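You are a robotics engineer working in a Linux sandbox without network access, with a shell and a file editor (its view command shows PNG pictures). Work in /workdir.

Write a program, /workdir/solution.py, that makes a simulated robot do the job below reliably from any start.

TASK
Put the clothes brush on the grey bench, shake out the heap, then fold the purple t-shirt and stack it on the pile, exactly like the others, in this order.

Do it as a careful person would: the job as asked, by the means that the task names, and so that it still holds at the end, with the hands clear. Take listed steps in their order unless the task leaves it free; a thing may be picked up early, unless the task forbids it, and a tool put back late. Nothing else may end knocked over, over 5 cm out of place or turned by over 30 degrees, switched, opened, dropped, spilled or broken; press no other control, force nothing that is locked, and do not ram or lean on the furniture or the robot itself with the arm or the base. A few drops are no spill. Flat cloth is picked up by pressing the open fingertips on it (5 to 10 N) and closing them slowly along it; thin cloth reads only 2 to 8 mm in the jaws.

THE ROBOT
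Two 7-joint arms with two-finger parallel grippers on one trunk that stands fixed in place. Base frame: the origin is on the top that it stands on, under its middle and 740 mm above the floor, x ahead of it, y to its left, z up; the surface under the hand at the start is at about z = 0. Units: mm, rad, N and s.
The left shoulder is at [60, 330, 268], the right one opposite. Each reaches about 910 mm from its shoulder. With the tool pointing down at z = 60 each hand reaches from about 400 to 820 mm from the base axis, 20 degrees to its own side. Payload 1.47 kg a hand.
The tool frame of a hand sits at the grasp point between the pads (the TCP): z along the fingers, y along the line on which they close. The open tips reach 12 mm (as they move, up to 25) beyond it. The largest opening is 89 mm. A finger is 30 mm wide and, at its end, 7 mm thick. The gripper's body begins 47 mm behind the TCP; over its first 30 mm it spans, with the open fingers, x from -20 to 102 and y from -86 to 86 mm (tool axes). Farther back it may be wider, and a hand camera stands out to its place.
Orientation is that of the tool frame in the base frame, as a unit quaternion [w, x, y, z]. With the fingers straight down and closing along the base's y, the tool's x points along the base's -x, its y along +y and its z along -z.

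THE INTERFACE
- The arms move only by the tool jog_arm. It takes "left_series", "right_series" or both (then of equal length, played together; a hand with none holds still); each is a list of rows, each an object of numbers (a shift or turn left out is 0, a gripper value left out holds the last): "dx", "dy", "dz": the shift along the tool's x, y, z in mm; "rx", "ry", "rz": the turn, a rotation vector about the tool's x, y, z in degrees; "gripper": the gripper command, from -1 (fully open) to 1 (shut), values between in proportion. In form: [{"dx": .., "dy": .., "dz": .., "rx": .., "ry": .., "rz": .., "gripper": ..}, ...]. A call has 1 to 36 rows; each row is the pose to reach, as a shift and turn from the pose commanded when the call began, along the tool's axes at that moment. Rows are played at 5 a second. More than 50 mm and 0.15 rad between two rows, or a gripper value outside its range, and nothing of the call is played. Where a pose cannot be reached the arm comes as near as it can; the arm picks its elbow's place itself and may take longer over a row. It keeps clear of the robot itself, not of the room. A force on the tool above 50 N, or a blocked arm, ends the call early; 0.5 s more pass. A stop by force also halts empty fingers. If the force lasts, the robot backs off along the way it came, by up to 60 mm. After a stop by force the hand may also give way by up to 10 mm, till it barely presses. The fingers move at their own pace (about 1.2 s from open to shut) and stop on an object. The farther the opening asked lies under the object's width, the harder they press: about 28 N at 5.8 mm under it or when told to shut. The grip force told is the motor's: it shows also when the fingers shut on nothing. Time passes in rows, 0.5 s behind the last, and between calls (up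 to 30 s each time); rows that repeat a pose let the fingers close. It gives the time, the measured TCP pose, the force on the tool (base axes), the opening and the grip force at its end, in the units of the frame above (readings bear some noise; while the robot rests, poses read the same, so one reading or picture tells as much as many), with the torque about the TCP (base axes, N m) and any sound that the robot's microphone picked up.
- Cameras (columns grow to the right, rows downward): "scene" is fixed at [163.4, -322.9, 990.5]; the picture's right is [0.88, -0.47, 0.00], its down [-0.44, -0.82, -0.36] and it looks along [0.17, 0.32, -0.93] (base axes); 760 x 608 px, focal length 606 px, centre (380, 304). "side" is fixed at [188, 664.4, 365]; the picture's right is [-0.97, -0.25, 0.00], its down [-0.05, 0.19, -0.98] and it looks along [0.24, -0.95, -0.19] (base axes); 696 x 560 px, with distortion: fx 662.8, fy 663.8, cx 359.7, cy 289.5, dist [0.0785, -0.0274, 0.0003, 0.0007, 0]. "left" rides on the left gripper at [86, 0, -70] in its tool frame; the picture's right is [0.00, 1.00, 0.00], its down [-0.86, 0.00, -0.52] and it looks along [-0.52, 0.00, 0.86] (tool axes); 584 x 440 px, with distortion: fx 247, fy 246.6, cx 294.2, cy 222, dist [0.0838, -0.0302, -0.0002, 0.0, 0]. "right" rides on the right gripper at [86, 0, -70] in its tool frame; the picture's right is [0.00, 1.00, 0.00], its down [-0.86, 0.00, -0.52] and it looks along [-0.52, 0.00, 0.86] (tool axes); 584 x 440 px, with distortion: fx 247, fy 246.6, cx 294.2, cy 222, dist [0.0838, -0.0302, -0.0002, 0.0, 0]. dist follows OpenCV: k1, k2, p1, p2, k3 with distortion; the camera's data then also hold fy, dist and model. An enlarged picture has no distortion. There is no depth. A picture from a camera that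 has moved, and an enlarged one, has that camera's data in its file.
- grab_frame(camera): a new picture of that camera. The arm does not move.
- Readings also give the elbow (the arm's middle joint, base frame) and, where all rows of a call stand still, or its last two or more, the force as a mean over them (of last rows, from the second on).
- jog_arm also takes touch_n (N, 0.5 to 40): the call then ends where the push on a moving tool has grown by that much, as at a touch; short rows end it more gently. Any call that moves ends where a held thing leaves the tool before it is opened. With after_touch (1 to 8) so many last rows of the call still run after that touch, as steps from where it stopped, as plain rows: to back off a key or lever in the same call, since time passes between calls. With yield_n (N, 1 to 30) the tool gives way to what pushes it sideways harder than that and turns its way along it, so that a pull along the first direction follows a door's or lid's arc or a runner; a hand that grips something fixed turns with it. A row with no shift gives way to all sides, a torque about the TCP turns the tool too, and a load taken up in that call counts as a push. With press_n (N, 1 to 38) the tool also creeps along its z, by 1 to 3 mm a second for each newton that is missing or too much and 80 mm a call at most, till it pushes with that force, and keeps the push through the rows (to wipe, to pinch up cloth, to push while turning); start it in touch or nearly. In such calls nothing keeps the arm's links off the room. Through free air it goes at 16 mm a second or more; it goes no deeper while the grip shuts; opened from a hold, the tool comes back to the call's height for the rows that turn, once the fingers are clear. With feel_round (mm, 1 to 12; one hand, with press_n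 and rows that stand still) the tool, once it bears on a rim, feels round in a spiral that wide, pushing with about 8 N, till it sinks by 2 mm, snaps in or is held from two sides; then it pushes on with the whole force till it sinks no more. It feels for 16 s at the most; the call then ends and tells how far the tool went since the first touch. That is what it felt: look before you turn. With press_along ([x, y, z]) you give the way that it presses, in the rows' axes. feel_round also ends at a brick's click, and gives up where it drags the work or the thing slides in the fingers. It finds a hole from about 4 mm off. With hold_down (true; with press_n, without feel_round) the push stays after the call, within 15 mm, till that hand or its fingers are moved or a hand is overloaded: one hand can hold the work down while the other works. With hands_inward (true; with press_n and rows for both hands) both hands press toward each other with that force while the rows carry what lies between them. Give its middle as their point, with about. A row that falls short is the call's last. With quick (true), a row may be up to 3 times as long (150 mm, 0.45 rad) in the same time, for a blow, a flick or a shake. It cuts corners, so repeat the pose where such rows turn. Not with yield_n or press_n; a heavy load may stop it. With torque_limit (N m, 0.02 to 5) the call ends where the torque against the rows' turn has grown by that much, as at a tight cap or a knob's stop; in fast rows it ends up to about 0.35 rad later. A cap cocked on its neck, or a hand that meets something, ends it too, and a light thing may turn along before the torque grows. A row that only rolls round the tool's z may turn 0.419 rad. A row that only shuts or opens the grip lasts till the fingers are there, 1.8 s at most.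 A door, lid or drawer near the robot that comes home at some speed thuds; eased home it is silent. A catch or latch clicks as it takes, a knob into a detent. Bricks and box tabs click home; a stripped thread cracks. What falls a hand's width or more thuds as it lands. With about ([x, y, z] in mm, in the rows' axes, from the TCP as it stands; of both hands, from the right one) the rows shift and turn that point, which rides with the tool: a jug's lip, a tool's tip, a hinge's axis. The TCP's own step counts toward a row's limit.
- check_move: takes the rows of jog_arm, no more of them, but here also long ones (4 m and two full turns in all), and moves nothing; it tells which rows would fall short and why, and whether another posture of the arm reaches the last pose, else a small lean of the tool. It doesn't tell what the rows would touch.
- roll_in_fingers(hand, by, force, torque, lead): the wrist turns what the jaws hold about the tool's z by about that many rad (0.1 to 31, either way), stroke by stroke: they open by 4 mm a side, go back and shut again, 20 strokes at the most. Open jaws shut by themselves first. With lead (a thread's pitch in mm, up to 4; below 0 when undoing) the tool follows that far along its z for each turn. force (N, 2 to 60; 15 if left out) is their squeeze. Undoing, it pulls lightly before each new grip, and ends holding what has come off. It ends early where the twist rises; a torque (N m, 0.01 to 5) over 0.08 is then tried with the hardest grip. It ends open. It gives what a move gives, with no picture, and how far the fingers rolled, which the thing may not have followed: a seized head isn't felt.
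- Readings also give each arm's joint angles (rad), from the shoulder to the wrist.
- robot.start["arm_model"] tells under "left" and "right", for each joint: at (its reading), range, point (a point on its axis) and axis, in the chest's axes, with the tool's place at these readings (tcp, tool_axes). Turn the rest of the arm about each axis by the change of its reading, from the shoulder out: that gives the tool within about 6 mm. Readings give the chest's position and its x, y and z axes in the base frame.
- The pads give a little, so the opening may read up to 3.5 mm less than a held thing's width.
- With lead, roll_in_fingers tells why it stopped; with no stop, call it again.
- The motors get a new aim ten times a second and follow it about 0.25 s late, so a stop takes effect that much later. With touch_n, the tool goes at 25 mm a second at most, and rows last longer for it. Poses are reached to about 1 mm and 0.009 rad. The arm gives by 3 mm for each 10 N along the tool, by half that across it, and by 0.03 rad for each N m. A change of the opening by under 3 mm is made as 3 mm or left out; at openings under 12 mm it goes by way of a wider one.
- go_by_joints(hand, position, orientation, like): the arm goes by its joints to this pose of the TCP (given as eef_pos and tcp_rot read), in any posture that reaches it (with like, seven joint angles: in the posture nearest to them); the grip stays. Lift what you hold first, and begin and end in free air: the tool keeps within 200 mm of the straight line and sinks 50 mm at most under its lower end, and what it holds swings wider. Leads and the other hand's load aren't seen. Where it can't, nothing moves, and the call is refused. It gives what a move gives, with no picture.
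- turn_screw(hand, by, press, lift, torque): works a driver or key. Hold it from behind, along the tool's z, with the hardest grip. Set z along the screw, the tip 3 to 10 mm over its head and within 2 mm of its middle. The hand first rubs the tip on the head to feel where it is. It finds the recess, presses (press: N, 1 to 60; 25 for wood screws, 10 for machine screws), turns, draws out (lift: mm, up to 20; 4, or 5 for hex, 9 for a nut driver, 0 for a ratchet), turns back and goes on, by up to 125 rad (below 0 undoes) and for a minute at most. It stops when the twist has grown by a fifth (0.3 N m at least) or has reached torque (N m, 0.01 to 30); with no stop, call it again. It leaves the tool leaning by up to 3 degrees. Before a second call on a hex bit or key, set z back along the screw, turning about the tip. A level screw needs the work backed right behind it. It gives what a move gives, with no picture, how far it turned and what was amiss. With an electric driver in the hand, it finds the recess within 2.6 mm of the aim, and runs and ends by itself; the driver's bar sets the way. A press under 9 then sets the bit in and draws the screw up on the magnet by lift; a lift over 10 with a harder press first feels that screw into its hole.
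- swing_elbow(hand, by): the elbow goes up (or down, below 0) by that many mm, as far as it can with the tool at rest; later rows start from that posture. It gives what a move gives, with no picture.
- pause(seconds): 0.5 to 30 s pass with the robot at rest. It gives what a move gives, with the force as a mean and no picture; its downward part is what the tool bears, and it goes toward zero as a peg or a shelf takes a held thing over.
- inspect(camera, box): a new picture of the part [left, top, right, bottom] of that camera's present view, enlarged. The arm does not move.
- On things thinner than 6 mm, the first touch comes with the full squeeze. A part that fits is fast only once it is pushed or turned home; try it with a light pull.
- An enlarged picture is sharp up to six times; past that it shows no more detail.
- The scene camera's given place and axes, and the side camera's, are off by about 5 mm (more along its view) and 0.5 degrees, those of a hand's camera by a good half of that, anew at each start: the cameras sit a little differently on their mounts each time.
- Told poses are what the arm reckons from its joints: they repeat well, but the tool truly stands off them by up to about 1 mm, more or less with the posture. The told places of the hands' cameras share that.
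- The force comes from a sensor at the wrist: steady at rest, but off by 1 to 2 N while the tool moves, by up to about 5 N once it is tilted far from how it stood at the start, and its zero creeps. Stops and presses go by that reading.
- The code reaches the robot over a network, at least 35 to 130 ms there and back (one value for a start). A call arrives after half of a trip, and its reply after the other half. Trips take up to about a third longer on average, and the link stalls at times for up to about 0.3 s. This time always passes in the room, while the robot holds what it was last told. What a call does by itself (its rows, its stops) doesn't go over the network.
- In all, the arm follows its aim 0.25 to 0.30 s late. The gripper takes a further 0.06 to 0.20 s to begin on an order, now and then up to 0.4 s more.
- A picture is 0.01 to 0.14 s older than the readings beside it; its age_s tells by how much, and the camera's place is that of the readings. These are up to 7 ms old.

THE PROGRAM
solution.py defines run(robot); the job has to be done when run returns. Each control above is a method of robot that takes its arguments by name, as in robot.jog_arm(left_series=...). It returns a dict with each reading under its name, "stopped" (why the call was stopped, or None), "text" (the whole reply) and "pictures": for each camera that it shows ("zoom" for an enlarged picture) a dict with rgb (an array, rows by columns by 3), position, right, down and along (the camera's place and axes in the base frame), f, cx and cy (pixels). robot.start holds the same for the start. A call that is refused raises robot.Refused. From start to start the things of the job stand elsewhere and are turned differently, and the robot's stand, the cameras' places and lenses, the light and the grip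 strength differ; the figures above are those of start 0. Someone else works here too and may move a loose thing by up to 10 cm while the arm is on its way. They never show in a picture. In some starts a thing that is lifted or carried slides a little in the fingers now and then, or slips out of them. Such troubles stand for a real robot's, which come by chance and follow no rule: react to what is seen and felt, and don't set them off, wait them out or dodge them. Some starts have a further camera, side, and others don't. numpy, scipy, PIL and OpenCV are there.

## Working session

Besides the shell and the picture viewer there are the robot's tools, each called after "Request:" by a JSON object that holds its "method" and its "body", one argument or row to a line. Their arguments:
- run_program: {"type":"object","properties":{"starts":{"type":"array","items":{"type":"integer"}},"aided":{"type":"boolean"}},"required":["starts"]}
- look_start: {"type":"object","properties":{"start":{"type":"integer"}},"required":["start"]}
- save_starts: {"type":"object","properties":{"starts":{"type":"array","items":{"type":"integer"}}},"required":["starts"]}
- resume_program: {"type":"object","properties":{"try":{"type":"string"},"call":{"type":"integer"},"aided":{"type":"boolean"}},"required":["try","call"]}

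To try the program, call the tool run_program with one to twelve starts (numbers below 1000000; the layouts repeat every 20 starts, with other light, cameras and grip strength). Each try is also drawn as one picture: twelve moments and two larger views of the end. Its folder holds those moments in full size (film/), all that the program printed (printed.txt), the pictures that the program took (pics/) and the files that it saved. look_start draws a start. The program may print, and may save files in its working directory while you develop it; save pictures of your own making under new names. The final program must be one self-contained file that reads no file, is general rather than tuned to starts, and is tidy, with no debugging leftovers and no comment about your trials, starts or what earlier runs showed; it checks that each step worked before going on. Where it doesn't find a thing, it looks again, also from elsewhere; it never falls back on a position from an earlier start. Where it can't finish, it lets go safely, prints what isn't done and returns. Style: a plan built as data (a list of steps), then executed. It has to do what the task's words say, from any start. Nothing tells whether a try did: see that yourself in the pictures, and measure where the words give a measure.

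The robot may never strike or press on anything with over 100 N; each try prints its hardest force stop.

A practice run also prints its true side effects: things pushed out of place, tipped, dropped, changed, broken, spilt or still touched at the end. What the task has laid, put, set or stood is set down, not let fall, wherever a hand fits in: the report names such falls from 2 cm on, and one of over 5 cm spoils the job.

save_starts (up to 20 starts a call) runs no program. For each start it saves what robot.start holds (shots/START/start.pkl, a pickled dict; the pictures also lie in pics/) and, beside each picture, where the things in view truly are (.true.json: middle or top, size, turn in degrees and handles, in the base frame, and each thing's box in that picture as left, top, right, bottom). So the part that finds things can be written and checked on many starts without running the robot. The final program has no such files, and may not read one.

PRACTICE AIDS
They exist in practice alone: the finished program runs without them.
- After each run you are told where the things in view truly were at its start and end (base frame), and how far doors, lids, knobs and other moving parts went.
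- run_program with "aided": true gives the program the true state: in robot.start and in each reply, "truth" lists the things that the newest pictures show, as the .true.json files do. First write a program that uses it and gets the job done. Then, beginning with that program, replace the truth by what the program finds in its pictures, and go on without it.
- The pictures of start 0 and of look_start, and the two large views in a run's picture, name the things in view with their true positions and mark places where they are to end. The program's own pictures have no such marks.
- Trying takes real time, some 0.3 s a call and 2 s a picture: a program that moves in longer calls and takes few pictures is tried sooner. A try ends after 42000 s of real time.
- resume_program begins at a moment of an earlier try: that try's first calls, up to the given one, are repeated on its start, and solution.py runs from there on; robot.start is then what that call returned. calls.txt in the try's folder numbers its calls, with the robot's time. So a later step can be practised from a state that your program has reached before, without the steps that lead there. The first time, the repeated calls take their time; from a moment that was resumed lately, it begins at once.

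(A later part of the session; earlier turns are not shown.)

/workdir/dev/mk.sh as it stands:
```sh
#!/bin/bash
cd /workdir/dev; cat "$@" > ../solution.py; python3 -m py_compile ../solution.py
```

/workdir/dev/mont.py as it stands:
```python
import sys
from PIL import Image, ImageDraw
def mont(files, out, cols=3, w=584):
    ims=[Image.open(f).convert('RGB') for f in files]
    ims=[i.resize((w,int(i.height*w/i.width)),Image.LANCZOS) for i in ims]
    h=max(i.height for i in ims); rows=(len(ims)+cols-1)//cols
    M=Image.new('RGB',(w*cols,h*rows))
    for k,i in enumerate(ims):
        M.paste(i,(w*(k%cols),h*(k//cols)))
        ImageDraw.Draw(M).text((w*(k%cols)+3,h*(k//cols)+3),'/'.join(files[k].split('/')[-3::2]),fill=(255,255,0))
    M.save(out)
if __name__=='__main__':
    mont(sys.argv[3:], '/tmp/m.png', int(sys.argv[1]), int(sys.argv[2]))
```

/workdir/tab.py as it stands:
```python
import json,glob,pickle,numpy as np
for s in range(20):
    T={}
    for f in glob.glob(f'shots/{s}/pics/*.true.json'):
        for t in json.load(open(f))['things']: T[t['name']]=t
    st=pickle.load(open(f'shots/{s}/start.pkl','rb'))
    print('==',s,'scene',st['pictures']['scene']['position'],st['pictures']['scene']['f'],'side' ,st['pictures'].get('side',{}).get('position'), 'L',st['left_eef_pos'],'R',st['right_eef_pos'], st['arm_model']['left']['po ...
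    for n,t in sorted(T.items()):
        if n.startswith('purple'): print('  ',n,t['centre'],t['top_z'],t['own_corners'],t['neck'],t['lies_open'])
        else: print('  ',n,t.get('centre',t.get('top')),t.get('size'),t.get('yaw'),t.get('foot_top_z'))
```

Request:
{"method": "run_program", "body": {
  "starts": [0,3,7,10],
  "aided": true
}}

```text
start 0: the program ran to its end; ended at 61 s after 34 calls; force stops 0; side effects: tee is still touched; picture: runs/004_start0/film.png
truly, at the start (base frame, mm): clothes brush middle [345.0, -422.0, 59.0], turned -9.0 degrees; grey bench top [345.0, -253.0, 0.0], turned -90.0 degrees; purple t-shirt middle [337.0, -20.0, 44.0], its own corners (two of the hem, then the upper outer ends) [[243.0, -28.0, 3.0], [347.0, -2.0, 2.0], [256.0, -145.0, 12.0], [268.0, 39.0, 1.0]], the middle of its top edge [446.0, -52.0, 4.0], 12% lying open; laundry tray middle [478.0, 282.0, 25.0], turned -161.0 degrees; folded pink t-shirt middle [363.0, -523.0, 34.0], turned -92.0 degrees; folded grey t-shirt middle [379.0, -522.0, 14.0], turned -95.0 degrees; shirt board middle [369.0, -519.0, 3.0], turned -93.0 degrees
truly, at the end (base frame, mm): clothes brush middle [345.0, -422.0, 59.0], turned -9.0 degrees; grey bench top [345.0, -253.0, 0.0], turned -90.0 degrees; purple t-shirt middle [315.0, 244.0, 749.0], its own corners (two of the hem, then the upper outer ends) [[300.0, 254.0, 819.0], [313.0, 163.0, 666.0], [333.0, 223.0, 808.0], [309.0, 226.0, 826.0]], the middle of its top edge [355.0, 204.0, 726.0], 7% lying open
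': [302.0, -53.0, 705.0]}]
  tee side [[253.0, -12.0, 833.0], [302.0, -41.0, 887.0], [306.0, -68.0, 793.0], [307.0, 17.0, 888.0]] neck [298.0, -53.0, 704.0] open 0.1
[1033s clk 49.4] move stop=None | l [262.4, 50.8, 813.3] F[-0.1, 0.5, 0.0] gap 88.8 g0.1 | r [289.4, -19.7, 879.8] F[-1.2, 0.6, -0.8] gap 3.6 g3.8
  tee left [[255.0, -16.0, 833.0], [302.0, -41.0, 886.0], [309.0, -69.0, 794.0], [306.0, 17.0, 888.0]] neck [303.0, -55.0, 705.0] open 0.09
[1083s clk 51.2] move stop=None | l [308.9, -62.9, 809.6] F[-3.5, 10.2, 2.5] gap 88.8 g0.4 | r [292.9, -26.9, 880.8] F[1.9, -9.3, -3.5] gap 3.6 g3.5
pic left 6.5s [{'name': 'purple t-shirt', 'centre': [319.0, -72.0, 798.0], 'corners': [[205.0, -50.0, 907.0], [314.0, -203.0, 711.0], [431.0, -69.0, 745.0], [305.0, 15.0, 883.0]], 'top_z': 986.0, 'own_corners': [[279.0, -56.0, 852.0], [305.0, -50.0, 890.0], [288.0, -103.0, 844.0], [315.0, 5.0, 887.0]], 'lies_open': 0.09, 'neck': [315.0, -145.0, 769.0]}]
[1185s clk 54.1] grip stop=None | l [308.9, -62.9, 809.8] F[-3.4, 10.4, 2.6] gap 22.8 g27.7 | r [292.8, -27.1, 880.7] F[1.7, -9.3, -3.4] gap 4.1 g4.2
[1261s clk 56.1] move stop=stopped in row 7 (right hand): the held thing left the tool; the commanded pose is now the measured one | l [300.2, 175.1, 775.8] F[0.1, -0.3, 0.5] gap 22.0 g24.9 | r [291.0, -231.3, 800.9] F[0.8, 0.1, 1.5] gap 0.0 g22.4
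  tee scene [[300.0, 164.0, 820.0], [314.0, 75.0, 668.0], [333.0, 134.0, 810.0], [309.0, 136.0, 828.0]] neck [356.0, 115.0, 728.0] open 0.07
[1449s clk 60.7] move stop=None | l [299.5, 265.2, 774.9] F[-0.2, 0.3, 0.2] gap 22.0 g24.8 | r [290.9, -321.5, 801.6] F[0.0, 0.4, 1.5] gap 0.0 g23.0
  tee scene [[300.0, 254.0, 819.0], [314.0, 163.0, 666.0], [332.0, 223.0, 808.0], [309.0, 226.0, 826.0]] neck [355.0, 204.0, 726.0] open 0.07
pic side 6.9s [{'name': 'purple t-shirt', 'centre': [315.0, 244.0, 749.0], 'corners': [[229.0, 179.0, 712.0], [363.0, 154.0, 656.0], [402.0, 266.0, 716.0], [303.0, 322.0, 673.0]], 'top_z': 851.0, 'own_corners': [[300.0, 254.0, 819.0], [313.0, 163.0, 666.0], [332.0, 223.0, 808.0], [309.0, 226.0, 826.0]], 'lies_open': 0.07, 'neck': [355.0, 204.0, 726.0]}]
pic left 6.9s [{'name': 'purple t-shirt', 'centre': [315.0, 244.0, 749.0], 'corners': [[229.0, 180.0, 712.0], [364.0, 155.0, 656.0], [402.0, 266.0, 716.0], [303.0, 322.0, 673.0]], 'top_z': 850.0, 'own_corners': [[300.0, 254.0, 819.0], [314.0, 163.0, 666.0], [333.0, 223.0, 808.0], [309.0, 226.0, 826.0]], 'lies_open': 0.07, 'neck': [355.0, 204.0, 726.0]}]

start 3: the program ran to its end; ended at 52 s after 31 calls; force stops 0; side effects: tee is still touched; picture: runs/004_start3/film.png
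truly, at the start (base frame, mm): clothes brush middle [324.0, -326.0, 59.0], turned -2.0 degrees; grey bench top [295.0, -153.0, 0.0], turned -90.0 degrees; purple t-shirt middle [302.0, 59.0, 54.0], its own corners (two of the hem, then the upper outer ends) [[384.0, 20.0, 2.0], [360.0, 38.0, 2.0], [390.0, 107.0, 26.0], [379.0, 100.0, 1.0]], the middle of its top edge [273.0, 68.0, 87.0], 10% lying open; laundry tray middle [343.0, 330.0, 25.0], turned 168.0 degrees; folded pink t-shirt middle [354.0, -423.0, 34.0], turned -85.0 degrees; folded grey t-shirt middle [369.0, -413.0, 14.0], turned -88.0 degrees; shirt board middle [360.0, -419.0, 3.0], turned -86.0 degrees
truly, at the end (base frame, mm): clothes brush middle [324.0, -326.0, 59.0], turned -2.0 degrees; grey bench top [295.0, -153.0, 0.0], turned -90.0 degrees; purple t-shirt middle [258.0, 316.0, 548.0], its own corners (two of the hem, then the upper outer ends) [[272.0, 302.0, 764.0], [340.0, 317.0, 461.0], [264.0, 286.0, 234.0], [276.0, 379.0, 528.0]], the middle of its top edge [218.0, 253.0, 378.0], 7% lying open
pen': 0.08, 'neck': [207.0, 120.0, 393.0]}]
  tee side [[296.0, 67.0, 785.0], [385.0, 129.0, 482.0], [239.0, 60.0, 250.0], [322.0, 126.0, 524.0]] neck [212.0, 117.0, 392.0] open 0.08
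[986s clk 40.2] move stop=None | l [251.7, 187.1, 805.8] F[0.4, 0.9, -0.2] gap 88.8 g0.2 | r [275.8, 57.8, 880.1] F[-0.2, 0.3, -1.4] gap 2.4 g27.5
  tee left [[296.0, 67.0, 785.0], [383.0, 126.0, 481.0], [238.0, 43.0, 251.0], [319.0, 123.0, 524.0]] neck [207.0, 108.0, 392.0] open 0.08
[1006s clk 42.1] move stop=None | l [295.8, 58.7, 795.6] F[0.5, 1.0, 0.1] gap 88.8 g0.1 | r [275.9, 57.7, 880.2] F[-0.3, 0.1, -1.2] gap 2.4 g28.1
pic left 2.0s [{'name': 'purple t-shirt', 'centre': [281.0, 77.0, 562.0], 'corners': [[177.0, 90.0, 402.0], [254.0, 1.0, 263.0], [396.0, 22.0, 447.0], [304.0, 145.0, 670.0]], 'top_z': 910.0, 'own_corners': [[294.0, 66.0, 783.0], [368.0, 20.0, 481.0], [240.0, 32.0, 252.0], [333.0, 115.0, 525.0]], 'lies_open': 0.07, 'neck': [221.0, 87.0, 388.0]}]
[1079s clk 45.2] grip stop=None | l [295.7, 58.8, 795.5] F[-0.1, 1.4, 0.8] gap 8.0 g27.1 | r [276.0, 57.8, 879.9] F[0.2, -0.2, -2.2] gap 2.4 g28.1
[1132s clk 47.0] move stop=stopped in row 6 (right hand): the held thing left the tool; the commanded pose is now the measured one | l [283.6, 203.7, 773.1] F[0.6, 1.0, 0.1] gap 7.6 g26.1 | r [273.5, -86.7, 805.1] F[-0.2, 0.5, 0.2] gap 0.0 g20.4
  tee scene [[272.0, 212.0, 763.0], [342.0, 216.0, 462.0], [270.0, 181.0, 235.0], [280.0, 283.0, 527.0]] neck [223.0, 157.0, 379.0] open 0.07
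[1242s clk 52.1] move stop=None | l [283.3, 293.0, 773.6] F[0.8, 1.0, -0.1] gap 7.6 g25.8 | r [274.1, -176.6, 805.1] F[0.0, 0.5, -0.2] gap 0.0 g20.8
  tee scene [[272.0, 302.0, 764.0], [340.0, 317.0, 461.0], [264.0, 283.0, 234.0], [275.0, 379.0, 528.0]] neck [219.0, 252.0, 379.0] open 0.07
pic side 2.4s [{'name': 'purple t-shirt', 'centre': [258.0, 316.0, 548.0], 'corners': [[166.0, 282.0, 397.0], [335.0, 246.0, 760.0], [342.0, 366.0, 444.0], [201.0, 374.0, 473.0]], 'top_z': 844.0, 'own_corners': [[272.0, 302.0, 764.0], [340.0, 318.0, 461.0], [263.0, 284.0, 234.0], [275.0, 379.0, 528.0]], 'lies_open': 0.07, 'neck': [219.0, 253.0, 379.0]}]
pic left 2.5s [{'name': 'purple t-shirt', 'centre': [258.0, 316.0, 548.0], 'corners': [[165.0, 283.0, 397.0], [335.0, 246.0, 760.0], [342.0, 366.0, 444.0], [201.0, 374.0, 473.0]], 'top_z': 844.0, 'own_corners': [[272.0, 302.0, 764.0], [340.0, 318.0, 461.0], [264.0, 285.0, 234.0], [276.0, 379.0, 528.0]], 'lies_open': 0.07, 'neck': [218.0, 253.0, 378.0]}]

start 7: the program ran to its end; ended at 48 s after 31 calls; force stops 0; side effects: none; picture: runs/004_start7/film.png
truly, at the start (base frame, mm): clothes brush middle [337.0, -364.0, 59.0], turned -15.0 degrees; grey bench top [245.0, -203.0, 0.0], turned -90.0 degrees; purple t-shirt middle [252.0, 9.0, 54.0], its own corners (two of the hem, then the upper outer ends) [[335.0, -30.0, 2.0], [310.0, -12.0, 2.0], [340.0, 57.0, 26.0], [329.0, 50.0, 1.0]], the middle of its top edge [223.0, 18.0, 87.0], 10% lying open; laundry tray middle [372.0, 302.0, 25.0], turned 164.0 degrees; folded pink t-shirt middle [345.0, -465.0, 34.0], turned -98.0 degrees; folded grey t-shirt middle [361.0, -466.0, 14.0], turned -100.0 degrees
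truly, at the end (base frame, mm): clothes brush middle [337.0, -364.0, 59.0], turned -15.0 degrees; grey bench top [245.0, -203.0, 0.0], turned -90.0 degrees; purple t-shirt middle [268.0, 33.0, 28.0], its own corners (two of the hem, then the upper outer ends) [[305.0, -47.0, 1.0], [284.0, 58.0, 1.0], [249.0, 99.0, 1.0], [338.0, 76.0, 3.0]], the middle of its top edge [290.0, 162.0, 2.0], 16% lying open; laundry tray middle [372.0, 302.0, 25.0], turned 164.0 degrees
 123.0, 'own_corners': [[290.0, -25.0, 1.0], [284.0, 56.0, 1.0], [249.0, 99.0, 1.0], [331.0, 81.0, 1.0]], 'lies_open': 0.13, 'neck': [274.0, 174.0, 2.0]}]
  tee side [[290.0, -25.0, 1.0], [284.0, 56.0, 1.0], [249.0, 99.0, 1.0], [331.0, 81.0, 1.0]] neck [274.0, 174.0, 2.0] open 0.13
[695s clk 37.7] move stop=None | l [260.3, 60.7, 103.0] F[0.0, 0.1, 0.1] gap 88.3 g0.1 | r [224.5, 5.2, 880.2] F[1.1, 0.5, -0.2] gap 0.0 g17.0
  tee left [[290.0, -25.0, 1.0], [284.0, 56.0, 1.0], [249.0, 99.0, 1.0], [331.0, 81.0, 1.0]] neck [274.0, 174.0, 2.0] open 0.13
[786s clk 39.4] move stop=None | l [282.1, -31.2, 24.4] F[-6.2, 9.5, 37.2] gap 88.3 g0.1 | r [224.2, 5.3, 880.3] F[1.1, 0.4, -0.3] gap 0.0 g16.9
pic left 6.9s [{'name': 'purple t-shirt', 'centre': [265.0, 27.0, 23.0], 'corners': [[148.0, -50.0, 10.0], [304.0, -96.0, 45.0], [365.0, 121.0, 3.0], [242.0, 183.0, 33.0]], 'top_z': 71.0, 'own_corners': [[300.0, -43.0, 1.0], [283.0, 54.0, 1.0], [249.0, 99.0, 1.0], [335.0, 75.0, 5.0]], 'lies_open': 0.15, 'neck': [288.0, 151.0, 14.0]}]
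[864s clk 40.7] grip stop=None | l [290.6, -31.4, 20.6] F[2.0, 3.1, 29.5] gap 87.7 g12.5 | r [224.2, 5.3, 880.3] F[1.1, 0.4, -0.2] gap 0.0 g16.8
[948s clk 43.1] move stop=stopped in row 4 (left hand): the held thing left the tool; the commanded pose is now the measured one | l [284.6, 36.8, 124.8] F[0.2, 0.3, -0.5] gap 22.9 g2.0 | r [224.9, -54.3, 861.0] F[1.2, 0.6, -0.6] gap 0.0 g17.5
  tee scene [[305.0, -47.0, 1.0], [284.0, 58.0, 1.0], [249.0, 99.0, 1.0], [338.0, 76.0, 3.0]] neck [290.0, 162.0, 2.0] open 0.16
[970s clk 47.6] move stop=None | l [284.7, 127.0, 125.5] F[0.1, 0.0, -0.1] gap 0.0 g14.0 | r [224.8, -144.3, 860.6] F[0.9, 0.5, -0.6] gap 0.0 g17.2
  tee scene [[305.0, -47.0, 1.0], [284.0, 58.0, 1.0], [249.0, 99.0, 1.0], [338.0, 76.0, 3.0]] neck [290.0, 162.0, 2.0] open 0.16
pic side 1.0s [{'name': 'purple t-shirt', 'centre': [268.0, 33.0, 28.0], 'corners': [[155.0, -55.0, 10.0], [326.0, -84.0, 45.0], [369.0, 123.0, 3.0], [239.0, 189.0, 16.0]], 'top_z': 88.0, 'own_corners': [[305.0, -47.0, 1.0], [284.0, 58.0, 1.0], [249.0, 99.0, 1.0], [338.0, 76.0, 3.0]], 'lies_open': 0.16, 'neck': [290.0, 162.0, 2.0]}]
pic left 0.7s [{'name': 'purple t-shirt', 'centre': [268.0, 33.0, 28.0], 'corners': [[155.0, -55.0, 10.0], [326.0, -84.0, 45.0], [369.0, 123.0, 3.0], [239.0, 189.0, 16.0]], 'top_z': 88.0, 'own_corners': [[305.0, -47.0, 1.0], [284.0, 58.0, 1.0], [249.0, 99.0, 1.0], [338.0, 76.0, 3.0]], 'lies_open': 0.16, 'neck': [290.0, 162.0, 2.0]}]

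start 10: the program ran to its end; ended at 49 s after 31 calls; force stops 0; side effects: tee is still touched; picture: runs/004_start10/film.png
truly, at the start (base frame, mm): clothes brush middle [379.0, -331.0, 59.0], turned -20.0 degrees; grey bench top [295.0, -203.0, 0.0], turned -90.0 degrees; purple t-shirt middle [303.0, -16.0, 44.0], its own corners (two of the hem, then the upper outer ends) [[397.0, -8.0, 3.0], [293.0, -34.0, 2.0], [384.0, 109.0, 12.0], [372.0, -75.0, 1.0]], the middle of its top edge [194.0, 16.0, 4.0], 12% lying open; folded pink t-shirt middle [378.0, -433.0, 34.0], turned -103.0 degrees; folded grey t-shirt middle [393.0, -429.0, 14.0], turned -105.0 degrees; shirt board middle [385.0, -431.0, 3.0], turned -104.0 degrees; laundry tray middle [318.0, 335.0, 25.0], turned 175.0 degrees
truly, at the end (base frame, mm): clothes brush middle [379.0, -331.0, 59.0], turned -20.0 degrees; grey bench top [295.0, -203.0, 0.0], turned -90.0 degrees; purple t-shirt middle [299.0, -96.0, 709.0], its own corners (two of the hem, then the upper outer ends) [[347.0, 224.0, 704.0], [307.0, 163.0, 468.0], [350.0, -294.0, 620.0], [311.0, -287.0, 713.0]], the middle of its top edge [349.0, -238.0, 677.0], 18% lying open
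.0], [246.0, 14.0, 396.0], [342.0, 22.0, 761.0], [303.0, 15.0, 843.0]] neck [302.0, 49.0, 805.0] open 0.08
[1063s clk 35.9] move stop=None | l [337.2, 146.0, 534.9] F[-0.1, 0.3, 1.2] gap 88.9 g0.1 | r [274.3, -16.1, 879.8] F[0.3, -0.1, -1.2] gap 7.6 g10.5
  tee left [[369.0, 44.0, 461.0], [254.0, 1.0, 396.0], [343.0, 22.0, 760.0], [303.0, 15.0, 842.0]] neck [303.0, 48.0, 804.0] open 0.07
[1114s clk 37.7] move stop=None | l [368.5, 35.8, 468.3] F[-0.2, 0.2, 0.5] gap 88.9 g0.0 | r [274.3, -16.2, 879.9] F[0.4, -0.2, -1.3] gap 7.6 g11.1
pic left 2.8s [{'name': 'purple t-shirt', 'centre': [280.0, 24.0, 731.0], 'corners': [[172.0, 8.0, 812.0], [388.0, -33.0, 457.0], [377.0, 60.0, 762.0], [194.0, 79.0, 713.0]], 'top_z': 918.0, 'own_corners': [[386.0, 15.0, 465.0], [233.0, 23.0, 396.0], [354.0, 20.0, 762.0], [303.0, 12.0, 842.0]], 'lies_open': 0.07, 'neck': [304.0, 43.0, 804.0]}]
[1260s clk 43.4] grip stop=None | l [368.3, 36.1, 468.3] F[-0.4, 0.1, 0.7] gap 4.2 g6.2 | r [274.3, -16.1, 879.8] F[0.4, -0.2, -1.4] gap 7.6 g11.4
[1350s clk 45.8] move stop=None | l [277.3, 212.7, 760.4] F[-0.7, -0.1, 0.3] gap 4.2 g5.9 | r [275.2, -246.1, 759.8] F[0.3, 0.6, -1.1] gap 7.2 g10.5
  tee scene [[344.0, 178.0, 706.0], [300.0, 177.0, 471.0], [348.0, -263.0, 622.0], [310.0, -248.0, 713.0]] neck [346.0, -203.0, 678.0] open 0.17
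[1431s clk 48.5] move stop=stopped in row 10 (right hand): the force on the tool changed by as much as was asked; the commanded pose now lies on the row's line, as far along as the tool got | l [275.7, 250.3, 760.2] F[-0.6, -2.6, 0.5] gap 4.6 g6.5 | r [275.3, -284.7, 760.1] F[0.1, 2.8, -0.4] gap 7.6 g11.5
  tee scene [[347.0, 224.0, 704.0], [307.0, 163.0, 468.0], [349.0, -290.0, 620.0], [311.0, -287.0, 713.0]] neck [349.0, -238.0, 677.0] open 0.18
pic side 3.1s [{'name': 'purple t-shirt', 'centre': [299.0, -96.0, 709.0], 'corners': [[275.0, 252.0, 764.0], [265.0, -292.0, 777.0], [402.0, -268.0, 625.0], [336.0, 252.0, 735.0]], 'top_z': 794.0, 'own_corners': [[348.0, 223.0, 705.0], [307.0, 163.0, 468.0], [350.0, -292.0, 620.0], [311.0, -287.0, 713.0]], 'lies_open': 0.18, 'neck': [350.0, -239.0, 677.0]}]
pic left 2.8s [{'name': 'purple t-shirt', 'centre': [299.0, -96.0, 709.0], 'corners': [[275.0, 252.0, 764.0], [265.0, -292.0, 777.0], [402.0, -267.0, 625.0], [336.0, 252.0, 735.0]], 'top_z': 794.0, 'own_corners': [[346.0, 224.0, 704.0], [307.0, 163.0, 468.0], [351.0, -294.0, 620.0], [311.0, -287.0, 713.0]], 'lies_open': 0.18, 'neck': [349.0, -238.0, 677.0]}]
```

```bash
cd /workdir; ls runs; for d in runs/00[4-7]*; do echo == $d; ls -l --time-style=full-iso $d/solution.py $d/printed.txt | cut -c30-; grep -v '^pic' $d/printed.txt | cut -c1-190; done
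```

```text
002_start4
003_start0
004_start0
004_start10
004_start3
004_start7
== runs/004_start0
 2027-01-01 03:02:04.933978875 +0000 runs/004_start0/printed.txt
 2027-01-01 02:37:33.420670112 +0000 runs/004_start0/solution.py
[2s clk 3.5] joints stop=None | l [380.1, 170.2, 349.5] F[-0.1, 0.0, -0.1] gap 88.8 g0.1 | r [370.3, -276.5, 337.3] F[0.0, 0.1, 0.2] gap 88.8 g0.0
[0.438, -0.407, 0.017, 2.091, 0.009, 1.456, -0.072]
[6s clk 7.1] joints stop=None | l [380.1, 170.3, 349.7] F[-0.2, 0.0, -0.1] gap 88.8 g0.1 | r [379.9, -169.6, 350.1] F[0.2, 0.1, 0.1] gap 88.8 g0.1
[0.48, -0.403, -0.009, 2.084, -0.009, 1.463, -0.051]
[11s clk 11.6] move stop=None | l [281.0, 59.3, 701.1] F[0.2, -0.2, -0.3] gap 88.8 g0.1 | r [379.9, -169.8, 350.2] F[0.3, 0.2, 0.1] gap 88.8 g0.0
[16s clk 16.2] move stop=None | l [301.4, 57.9, 349.4] F[0.1, 0.0, 0.3] gap 88.8 g0.0 | r [379.9, -169.9, 350.2] F[0.3, 0.3, 0.1] gap 88.8 g0.1
[18s clk 18.5] move stop=None | l [337.0, -20.3, 220.7] F[0.0, 0.1, 0.1] gap 88.8 g0.0 | r [330.6, -329.2, 379.8] F[0.1, 0.4, -0.2] gap 88.8 g0.1
[30s clk 19.8] move stop=None | l [337.4, -20.3, 108.7] F[0.1, 0.0, 0.5] gap 88.8 g0.1 | r [330.5, -329.3, 379.6] F[0.1, 0.2, -0.2] gap 88.8 g0.0
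[131s clk 23.1] grip stop=None | l [337.1, -20.2, 108.5] F[0.1, 0.1, 0.3] gap 7.6 g20.2 | r [330.6, -329.3, 379.6] F[0.0, 0.2, -0.2] gap 88.8 g0.1
[265s clk 26.4] move stop=None | l [291.2, -19.1, 699.8] F[0.1, 0.1, -1.6] gap 7.6 g19.3 | r [330.6, -329.3, 379.6] F[0.1, 0.3, -0.2] gap 88.8 g0.1
[361s clk 28.7] shake stop=None | l [290.8, -18.9, 701.0] F[-0.2, 0.0, -1.3] gap 7.6 g19.5 | r [330.7, -329.6, 379.5] F[-0.1, 0.3, -0.3] gap 88.8 g0.1
  tee side [[250.0, -40.0, 418.0], [315.0, -110.0, 454.0], [366.0, -42.0, 304.0], [254.0, 32.0, 291.0]] neck [346.0, -22.0, 343.0] open 0.08
  tee side [[247.0, -42.0, 418.0], [313.0, -111.0, 454.0], [365.0, -44.0, 303.0], [250.0, 28.0, 291.0]] neck [347.0, -23.0, 343.0] open 0.08
[455s clk 31.2] move stop=None | l [290.8, -19.1, 700.0] F[-0.2, 0.2, -1.2] gap 7.6 g19.5 | r [218.6, -58.5, 392.7] F[-1.0, 0.3, -0.9] gap 88.8 g0.0
  tee right [[240.0, -28.0, 419.0], [302.0, -103.0, 452.0], [359.0, -46.0, 302.0], [254.0, 33.0, 291.0]] neck [349.0, -22.0, 342.0] open 0.08
[542s clk 33.0] move stop=None | l [291.3, -19.3, 698.1] F[-0.1, 1.3, -5.7] gap 7.6 g19.6 | r [257.0, 37.5, 300.2] F[-0.8, -0.8, 3.5] gap 88.8 g0.3
[773s clk 38.8] grip stop=None | l [290.8, -19.0, 698.7] F[-0.8, 2.1, -7.5] gap 7.6 g19.8 | r [258.1, 37.6, 302.0] F[-0.1, -1.2, 5.7] gap 4.1 g4.1
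[829s clk 40.1] move stop=None | l [290.6, 60.0, 598.8] F[-0.1, 0.4, -1.2] gap 7.6 g19.7 | r [257.3, -42.0, 329.1] F[-1.3, 0.7, -0.9] gap 3.6 g3.8
[894s clk 42.0] grip stop=None | l [290.9, 59.7, 599.2] F[-0.2, 0.2, -0.8] gap 88.3 g0.1 | r [257.0, -42.2, 329.1] F[-1.1, 0.6, -1.0] gap 3.6 g4.2
[972s clk 45.9] move stop=None | l [331.2, 330.1, 449.8] F[-0.1, 0.1, -0.1] gap 88.8 g0.0 | r [289.5, -19.4, 879.7] F[-1.1, 0.7, -1.0] gap 3.6 g4.4
  tee left [[254.0, -13.0, 833.0], [302.0, -41.0, 886.0], [308.0, -69.0, 794.0], [307.0, 17.0, 888.0]] neck [302.0, -55.0, 705.0] open 0.1
  tee side [[253.0, -12.0, 833.0], [302.0, -41.0, 887.0], [306.0, -68.0, 793.0], [307.0, 17.0, 888.0]] neck [298.0, -53.0, 704.0] open 0.1
[1033s clk 49.4] move stop=None | l [262.4, 50.8, 813.3] F[-0.1, 0.5, 0.0] gap 88.8 g0.1 | r [289.4, -19.7, 879.8] F[-1.2, 0.6, -0.8] gap 3.6 g3.8
  tee left [[255.0, -16.0, 833.0], [302.0, -41.0, 886.0], [309.0, -69.0, 794.0], [306.0, 17.0, 888.0]] neck [303.0, -55.0, 705.0] open 0.09
[1083s clk 51.2] move stop=None | l [308.9, -62.9, 809.6] F[-3.5, 10.2, 2.5] gap 88.8 g0.4 | r [292.9, -26.9, 880.8] F[1.9, -9.3, -3.5] gap 3.6 g3.5
[1185s clk 54.1] grip stop=None | l [308.9, -62.9, 809.8] F[-3.4, 10.4, 2.6] gap 22.8 g27.7 | r [292.8, -27.1, 880.7] F[1.7, -9.3, -3.4] gap 4.1 g4.2
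[1261s clk 56.1] move stop=stopped in row 7 (right hand): the held thing left the tool; the commanded pose is now the measured one | l [300.2, 175.1, 775.8] F[0.1, -0.3, 0.5] gap 22.0 g24.9 
  tee scene [[300.0, 164.0, 820.0], [314.0, 75.0, 668.0], [333.0, 134.0, 810.0], [309.0, 136.0, 828.0]] neck [356.0, 115.0, 728.0] open 0.07
[1449s clk 60.7] move stop=None | l [299.5, 265.2, 774.9] F[-0.2, 0.3, 0.2] gap 22.0 g24.8 | r [290.9, -321.5, 801.6] F[0.0, 0.4, 1.5] gap 0.0 g23.0
  tee scene [[300.0, 254.0, 819.0], [314.0, 163.0, 666.0], [332.0, 223.0, 808.0], [309.0, 226.0, 826.0]] neck [355.0, 204.0, 726.0] open 0.07
== runs/004_start10
 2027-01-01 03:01:32.469977323 +0000 runs/004_start10/printed.txt
 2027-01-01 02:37:32.275501286 +0000 runs/004_start10/solution.py
[2s clk 3.5] joints stop=None | l [380.0, 170.2, 349.5] F[-0.1, -0.3, 0.0] gap 88.9 g0.0 | r [390.3, -248.5, 331.1] F[0.1, 0.0, 0.0] gap 88.9 g0.1
[0.487, -0.407, -0.019, 2.091, -0.005, 1.456, -0.056]
[5s clk 6.9] joints stop=None | l [380.0, 170.2, 349.5] F[0.1, -0.1, -0.1] gap 88.9 g0.0 | r [380.1, -169.9, 349.9] F[0.3, 0.4, 0.4] gap 88.9 g0.0
[0.471, -0.405, -0.003, 2.087, -0.003, 1.459, -0.054]
[7s clk 8.7] move stop=None | l [303.7, -16.9, 219.9] F[0.1, -0.2, 0.2] gap 88.9 g0.0 | r [330.1, -331.1, 379.8] F[0.2, -0.4, 0.3] gap 88.9 g0.0
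[18s clk 9.9] move stop=None | l [303.1, -15.2, 108.9] F[0.3, 0.0, 0.4] gap 88.9 g0.0 | r [330.4, -330.6, 379.8] F[0.2, -0.3, 0.2] gap 88.9 g0.1
[118s clk 13.3] grip stop=None | l [303.0, -14.9, 108.7] F[0.1, 0.0, 0.5] gap 8.0 g19.7 | r [330.4, -330.4, 379.7] F[0.2, -0.2, 0.2] gap 88.9 g0.1
[245s clk 16.5] move stop=None | l [274.3, -17.1, 699.7] F[-0.1, -0.2, -0.7] gap 7.6 g19.0 | r [330.4, -330.4, 379.7] F[0.1, -0.3, 0.2] gap 88.9 g0.1
[346s clk 18.7] shake stop=None | l [273.9, -16.7, 700.1] F[-0.5, 0.4, -0.8] gap 7.6 g19.2 | r [330.4, -330.4, 379.7] F[-0.1, -0.2, 0.3] gap 88.9 g0.0
  tee side [[371.0, -38.0, 515.0], [320.0, 29.0, 455.0], [291.0, -36.0, 289.0], [363.0, -79.0, 406.0]] neck [230.0, -87.0, 387.0] open 0.07
  tee side [[373.0, -39.0, 515.0], [324.0, 31.0, 456.0], [291.0, -35.0, 288.0], [365.0, -79.0, 407.0]] neck [231.0, -88.0, 386.0] open 0.08
[455s clk 20.8] move stop=None | l [273.5, -16.7, 700.1] F[-0.3, 0.5, -0.6] gap 7.6 g18.9 | r [285.2, -75.0, 529.3] F[0.0, -1.0, -0.2] gap 88.9 g0.1
  tee right [[370.0, -35.0, 514.0], [319.0, 40.0, 458.0], [279.0, 23.0, 297.0], [300.0, -81.0, 416.0]] neck [226.0, -33.0, 395.0] open 0.07
[550s clk 22.5] move stop=None | l [273.5, -16.5, 700.0] F[-0.1, 1.7, -0.9] gap 8.0 g19.1 | r [320.0, 43.9, 466.1] F[0.0, -1.8, 0.2] gap 88.9 g0.0
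[819s clk 28.2] grip stop=None | l [273.6, -16.5, 699.8] F[-0.1, 1.3, -1.0] gap 8.0 g19.8 | r [319.8, 43.7, 465.9] F[0.1, -0.9, 0.4] gap 7.6 g10.8
[887s clk 29.4] move stop=None | l [273.4, 62.8, 600.0] F[-0.5, 0.2, 0.2] gap 7.6 g18.6 | r [320.2, -35.7, 496.5] F[0.1, 0.1, -0.8] gap 7.2 g10.5
[949s clk 31.4] grip stop=None | l [273.9, 62.8, 599.8] F[-0.4, 0.1, 0.5] gap 88.9 g0.0 | r [320.3, -35.4, 496.3] F[0.2, -0.1, -1.0] gap 7.2 g11.3
[1009s clk 34.1] move stop=None | l [329.7, 331.4, 451.4] F[-0.6, 0.2, 0.3] gap 88.9 g0.0 | r [273.9, -15.8, 879.6] F[0.2, 0.2, -0.9] gap 7.6 g11.1
  tee left [[373.0, 41.0, 461.0], [240.0, 14.0, 396.0], [343.0, 23.0, 760.0], [303.0, 15.0, 842.0]] neck [302.0, 49.0, 804.0] open 0.07
  tee side [[377.0, 40.0, 463.0], [246.0, 14.0, 396.0], [342.0, 22.0, 761.0], [303.0, 15.0, 843.0]] neck [302.0, 49.0, 805.0] open 0.08
[1063s clk 35.9] move stop=None | l [337.2, 146.0, 534.9] F[-0.1, 0.3, 1.2] gap 88.9 g0.1 | r [274.3, -16.1, 879.8] F[0.3, -0.1, -1.2] gap 7.6 g10.5
  tee left [[369.0, 44.0, 461.0], [254.0, 1.0, 396.0], [343.0, 22.0, 760.0], [303.0, 15.0, 842.0]] neck [303.0, 48.0, 804.0] open 0.07
[1114s clk 37.7] move stop=None | l [368.5, 35.8, 468.3] F[-0.2, 0.2, 0.5] gap 88.9 g0.0 | r [274.3, -16.2, 879.9] F[0.4, -0.2, -1.3] gap 7.6 g11.1
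[1260s clk 43.4] grip stop=None | l [368.3, 36.1, 468.3] F[-0.4, 0.1, 0.7] gap 4.2 g6.2 | r [274.3, -16.1, 879.8] F[0.4, -0.2, -1.4] gap 7.6 g11.4
[1350s clk 45.8] move stop=None | l [277.3, 212.7, 760.4] F[-0.7, -0.1, 0.3] gap 4.2 g5.9 | r [275.2, -246.1, 759.8] F[0.3, 0.6, -1.1] gap 7.2 g10.5
  tee scene [[344.0, 178.0, 706.0], [300.0, 177.0, 471.0], [348.0, -263.0, 622.0], [310.0, -248.0, 713.0]] neck [346.0, -203.0, 678.0] open 0.17
[1431s clk 48.5] move stop=stopped in row 10 (right hand): the force on the tool changed by as much as was asked; the commanded pose now lies on the row's line, as far along as the tool got 
  tee scene [[347.0, 224.0, 704.0], [307.0, 163.0, 468.0], [349.0, -290.0, 620.0], [311.0, -287.0, 713.0]] neck [349.0, -238.0, 677.0] open 0.18
== runs/004_start3
 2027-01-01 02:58:24.553968339 +0000 runs/004_start3/printed.txt
 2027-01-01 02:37:33.745535976 +0000 runs/004_start3/solution.py
[3s clk 3.5] joints stop=None | l [380.3, 170.3, 349.9] F[0.2, -0.1, -0.1] gap 88.8 g0.2 | r [430.4, -169.5, 300.0] F[0.0, 0.0, 0.2] gap 88.8 g0.2
[0.485, -0.407, -0.019, 2.089, -0.005, 1.457, -0.052]
[6s clk 6.9] joints stop=None | l [380.3, 170.2, 349.9] F[0.2, -0.2, 0.1] gap 88.8 g0.0 | r [379.9, -169.9, 349.9] F[0.3, 0.6, 0.0] gap 88.8 g0.0
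[0.476, -0.405, -0.007, 2.086, -0.007, 1.461, -0.052]
[9s clk 9.3] move stop=None | l [301.5, 59.8, 219.9] F[-0.1, 0.0, 0.1] gap 88.8 g0.0 | r [330.6, -329.7, 379.4] F[0.1, 0.6, 0.0] gap 88.8 g0.1
[41s clk 11.3] move stop=None | l [302.3, 58.3, 131.2] F[0.1, 0.1, 0.1] gap 88.8 g0.0 | r [330.6, -329.6, 379.4] F[0.3, 0.5, -0.2] gap 88.8 g0.0
[264s clk 16.9] grip stop=None | l [302.3, 58.1, 131.3] F[0.0, 0.0, 0.1] gap 6.4 g3.9 | r [330.6, -329.6, 379.4] F[0.2, 0.6, 0.0] gap 88.8 g0.1
[388s clk 19.9] move stop=None | l [276.0, 57.7, 700.5] F[0.6, 0.8, -1.3] gap 6.0 g2.9 | r [330.6, -329.7, 379.4] F[0.2, 0.4, 0.1] gap 88.8 g0.0
[476s clk 22.1] shake stop=None | l [275.3, 58.3, 699.2] F[0.6, 0.3, -1.6] gap 6.0 g2.6 | r [330.6, -329.6, 379.4] F[0.3, 0.2, -0.2] gap 88.8 g0.1
  tee side [[352.0, -29.0, 174.0], [350.0, 43.0, 88.0], [232.0, 56.0, 274.0], [364.0, 51.0, 512.0]] neck [339.0, 51.0, 585.0] open 0.08
  tee side [[352.0, -31.0, 175.0], [351.0, 43.0, 88.0], [233.0, 55.0, 275.0], [366.0, 51.0, 513.0]] neck [339.0, 52.0, 586.0] open 0.07
[581s clk 25.3] move stop=None | l [275.2, 58.3, 699.4] F[0.4, 0.8, -1.1] gap 6.0 g3.3 | r [319.9, -44.1, 190.3] F[0.2, 0.5, 0.0] gap 88.8 g0.1
  tee right [[353.0, -21.0, 173.0], [352.0, 46.0, 89.0], [234.0, 57.0, 274.0], [365.0, 52.0, 513.0]] neck [339.0, 52.0, 586.0] open 0.07
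[627s clk 27.1] move stop=stopped in row 5 (left hand): the held thing left the tool; the commanded pose is now the measured one | l [275.5, 58.4, 700.3] F[0.3, 0.7, -0.2] gap 0.0 g8.7 | r [
[711s clk 29.4] grip stop=None | l [275.5, 58.4, 700.3] F[0.3, 0.7, -0.1] gap 0.0 g21.0 | r [352.0, 51.7, 95.0] F[-0.1, 0.5, 0.2] gap 2.4 g27.7
[759s clk 30.7] move stop=None | l [275.4, 137.5, 599.8] F[0.4, 0.9, 0.1] gap 0.0 g21.4 | r [351.8, -28.4, 125.1] F[-0.2, 0.8, -0.8] gap 2.4 g28.0
[834s clk 32.9] grip stop=None | l [275.5, 137.4, 599.9] F[0.5, 0.8, 0.2] gap 88.8 g0.1 | r [352.2, -28.3, 125.1] F[0.0, 0.8, -0.7] gap 2.4 g27.9
[933s clk 36.8] move stop=None | l [329.3, 331.0, 450.1] F[0.0, 0.6, 0.1] gap 88.8 g0.1 | r [275.6, 57.9, 880.2] F[-0.3, 0.1, -1.4] gap 2.4 g27.4
  tee left [[295.0, 70.0, 784.0], [380.0, 138.0, 481.0], [231.0, 64.0, 249.0], [316.0, 134.0, 524.0]] neck [202.0, 122.0, 393.0] open 0.08
  tee side [[296.0, 67.0, 785.0], [385.0, 129.0, 482.0], [239.0, 60.0, 250.0], [322.0, 126.0, 524.0]] neck [212.0, 117.0, 392.0] open 0.08
[986s clk 40.2] move stop=None | l [251.7, 187.1, 805.8] F[0.4, 0.9, -0.2] gap 88.8 g0.2 | r [275.8, 57.8, 880.1] F[-0.2, 0.3, -1.4] gap 2.4 g27.5
  tee left [[296.0, 67.0, 785.0], [383.0, 126.0, 481.0], [238.0, 43.0, 251.0], [319.0, 123.0, 524.0]] neck [207.0, 108.0, 392.0] open 0.08
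[1006s clk 42.1] move stop=None | l [295.8, 58.7, 795.6] F[0.5, 1.0, 0.1] gap 88.8 g0.1 | r [275.9, 57.7, 880.2] F[-0.3, 0.1, -1.2] gap 2.4 g28.1
[1079s clk 45.2] grip stop=None | l [295.7, 58.8, 795.5] F[-0.1, 1.4, 0.8] gap 8.0 g27.1 | r [276.0, 57.8, 879.9] F[0.2, -0.2, -2.2] gap 2.4 g28.1
[1132s clk 47.0] move stop=stopped in row 6 (right hand): the held thing left the tool; the commanded pose is now the measured one | l [283.6, 203.7, 773.1] F[0.6, 1.0, 0.1] gap 7.6 g26.1 | 
  tee scene [[272.0, 212.0, 763.0], [342.0, 216.0, 462.0], [270.0, 181.0, 235.0], [280.0, 283.0, 527.0]] neck [223.0, 157.0, 379.0] open 0.07
[1242s clk 52.1] move stop=None | l [283.3, 293.0, 773.6] F[0.8, 1.0, -0.1] gap 7.6 g25.8 | r [274.1, -176.6, 805.1] F[0.0, 0.5, -0.2] gap 0.0 g20.8
  tee scene [[272.0, 302.0, 764.0], [340.0, 317.0, 461.0], [264.0, 283.0, 234.0], [275.0, 379.0, 528.0]] neck [219.0, 252.0, 379.0] open 0.07
== runs/004_start7
 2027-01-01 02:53:47.961955116 +0000 runs/004_start7/printed.txt
 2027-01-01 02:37:34.069908558 +0000 runs/004_start7/solution.py
[3s clk 3.5] joints stop=None | l [379.8, 170.1, 350.1] F[0.1, 0.0, -0.1] gap 88.7 g0.1 | r [329.7, -211.6, 383.3] F[0.0, 0.1, -0.1] gap 88.7 g0.0
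[0.466, -0.405, -0.003, 2.087, 0.002, 1.459, -0.063]
[6s clk 6.9] joints stop=None | l [379.8, 169.9, 350.2] F[0.0, -0.1, 0.1] gap 88.7 g0.2 | r [379.9, -170.1, 350.2] F[0.3, 0.1, 0.1] gap 88.7 g0.1
[0.503, -0.405, -0.031, 2.086, -0.012, 1.461, -0.044]
[9s clk 9.5] move stop=None | l [253.5, 9.5, 219.5] F[0.2, 0.0, 0.0] gap 88.7 g0.0 | r [330.3, -329.7, 379.2] F[0.6, 0.3, -0.4] gap 88.7 g0.0
[41s clk 11.5] move stop=None | l [252.0, 8.4, 131.0] F[0.2, 0.0, 0.0] gap 88.7 g0.1 | r [330.2, -329.8, 379.1] F[0.6, 0.3, -0.3] gap 88.7 g0.0
[138s clk 14.5] grip stop=None | l [252.0, 8.3, 131.1] F[-0.2, 0.1, 0.3] gap 4.7 g20.9 | r [330.2, -329.8, 379.1] F[0.5, 0.3, -0.1] gap 88.7 g0.0
[238s clk 17.5] move stop=None | l [224.4, 7.9, 699.5] F[0.1, -0.4, -1.4] gap 4.7 g21.1 | r [330.2, -329.8, 379.1] F[0.7, 0.3, -0.2] gap 88.7 g0.1
[314s clk 19.8] shake stop=None | l [224.6, 7.8, 699.5] F[0.0, -0.1, -1.7] gap 4.7 g20.8 | r [330.3, -329.8, 379.1] F[0.6, 0.1, -0.1] gap 88.7 g0.1
  tee side [[310.0, -94.0, 190.0], [294.0, -40.0, 92.0], [244.0, 22.0, 279.0], [301.0, -3.0, 521.0]] neck [266.0, 24.0, 579.0] open 0.08
  tee side [[305.0, -98.0, 189.0], [292.0, -41.0, 92.0], [242.0, 20.0, 279.0], [301.0, -2.0, 522.0]] neck [269.0, 24.0, 580.0] open 0.08
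[416s clk 22.9] move stop=None | l [224.9, 8.4, 699.2] F[-0.4, -0.3, -1.3] gap 4.7 g20.8 | r [261.4, -126.5, 196.2] F[1.0, 0.1, -0.2] gap 88.7 g0.0
  tee right [[308.0, -97.0, 189.0], [294.0, -42.0, 92.0], [243.0, 21.0, 279.0], [301.0, -2.0, 521.0]] neck [268.0, 24.0, 580.0] open 0.08
[494s clk 24.8] move stop=None | l [224.7, 8.3, 699.3] F[-0.1, -0.1, -1.5] gap 4.7 g21.0 | r [293.4, -36.1, 96.8] F[1.0, 0.3, 0.0] gap 88.7 g0.1
[566s clk 26.9] grip stop=None | l [224.7, 8.2, 699.2] F[-0.1, -0.2, -1.4] gap 4.7 g20.8 | r [293.3, -36.2, 96.9] F[0.9, 0.2, 0.0] gap 0.0 g17.2
[594s clk 28.1] move stop=None | l [224.8, 87.8, 598.9] F[-0.2, 0.1, -1.5] gap 4.7 g21.1 | r [293.8, -116.0, 127.2] F[0.9, 0.5, -0.3] gap 0.0 g16.6
[633s clk 30.1] grip stop=None | l [224.8, 87.6, 599.3] F[0.0, -0.3, 0.0] gap 88.3 g0.1 | r [294.3, -115.8, 127.3] F[0.9, 0.3, -0.2] gap 0.0 g16.8
[661s clk 34.1] move stop=None | l [331.7, 329.8, 449.9] F[-0.2, -0.3, -0.2] gap 88.3 g0.2 | r [224.5, 5.6, 880.3] F[0.9, 0.8, -0.7] gap 0.0 g17.2
  tee left [[290.0, -25.0, 1.0], [284.0, 56.0, 1.0], [249.0, 99.0, 1.0], [331.0, 81.0, 1.0]] neck [274.0, 174.0, 2.0] open 0.13
  tee side [[290.0, -25.0, 1.0], [284.0, 56.0, 1.0], [249.0, 99.0, 1.0], [331.0, 81.0, 1.0]] neck [274.0, 174.0, 2.0] open 0.13
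[695s clk 37.7] move stop=None | l [260.3, 60.7, 103.0] F[0.0, 0.1, 0.1] gap 88.3 g0.1 | r [224.5, 5.2, 880.2] F[1.1, 0.5, -0.2] gap 0.0 g17.0
  tee left [[290.0, -25.0, 1.0], [284.0, 56.0, 1.0], [249.0, 99.0, 1.0], [331.0, 81.0, 1.0]] neck [274.0, 174.0, 2.0] open 0.13
[786s clk 39.4] move stop=None | l [282.1, -31.2, 24.4] F[-6.2, 9.5, 37.2] gap 88.3 g0.1 | r [224.2, 5.3, 880.3] F[1.1, 0.4, -0.3] gap 0.0 g16.9
[864s clk 40.7] grip stop=None | l [290.6, -31.4, 20.6] F[2.0, 3.1, 29.5] gap 87.7 g12.5 | r [224.2, 5.3, 880.3] F[1.1, 0.4, -0.2] gap 0.0 g16.8
[948s clk 43.1] move stop=stopped in row 4 (left hand): the held thing left the tool; the commanded pose is now the measured one | l [284.6, 36.8, 124.8] F[0.2, 0.3, -0.5] gap 22.9 g2.0 | r 
  tee scene [[305.0, -47.0, 1.0], [284.0, 58.0, 1.0], [249.0, 99.0, 1.0], [338.0, 76.0, 3.0]] neck [290.0, 162.0, 2.0] open 0.16
[970s clk 47.6] move stop=None | l [284.7, 127.0, 125.5] F[0.1, 0.0, -0.1] gap 0.0 g14.0 | r [224.8, -144.3, 860.6] F[0.9, 0.5, -0.6] gap 0.0 g17.2
  tee scene [[305.0, -47.0, 1.0], [284.0, 58.0, 1.0], [249.0, 99.0, 1.0], [338.0, 76.0, 3.0]] neck [290.0, 162.0, 2.0] open 0.16
```

```bash
cd /workdir
ls runs/004_start3/pics | grep png | xargs; ls runs/004_start10/pics | grep png | xargs;  ls runs/004_start0/pics | grep png | xargs
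```

```text
000_left.png 000_right.png 000_scene.png 000_side.png 011_side.png 012_side.png 014_right.png 016_right.png 023_left.png 024_scene.png 025_side.png 027_left.png 030_left.png 033_scene.png 036_scene.png 037_side.png 038_left.png
000_left.png 000_right.png 000_scene.png 000_side.png 011_side.png 012_side.png 014_right.png 016_right.png 023_left.png 024_scene.png 025_side.png 027_left.png 029_left.png 033_scene.png 035_scene.png 036_side.png 037_left.png
000_left.png 000_right.png 000_scene.png 000_side.png 005_left.png 015_side.png 016_side.png 018_right.png 020_right.png 027_left.png 028_scene.png 029_side.png 031_left.png 034_left.png 037_scene.png 039_scene.png 040_side.png 041_left.png
```

```bash
cd /workdir; A=runs/004_start0/pics; B=runs/004_start3/pics; C=runs/004_start10/pics; python3 dev/mont.py 4 440 $A/005_left.png $A/015_side.png $A/028_scene.png $A/031_left.png $B/011_side.png $B/014_right.png $B/024_scene.png $B/027_left.png $C/011_side.png $C/023_left.png $C/027_left.png $C/035_scene.png
```

```text
(no output)
```

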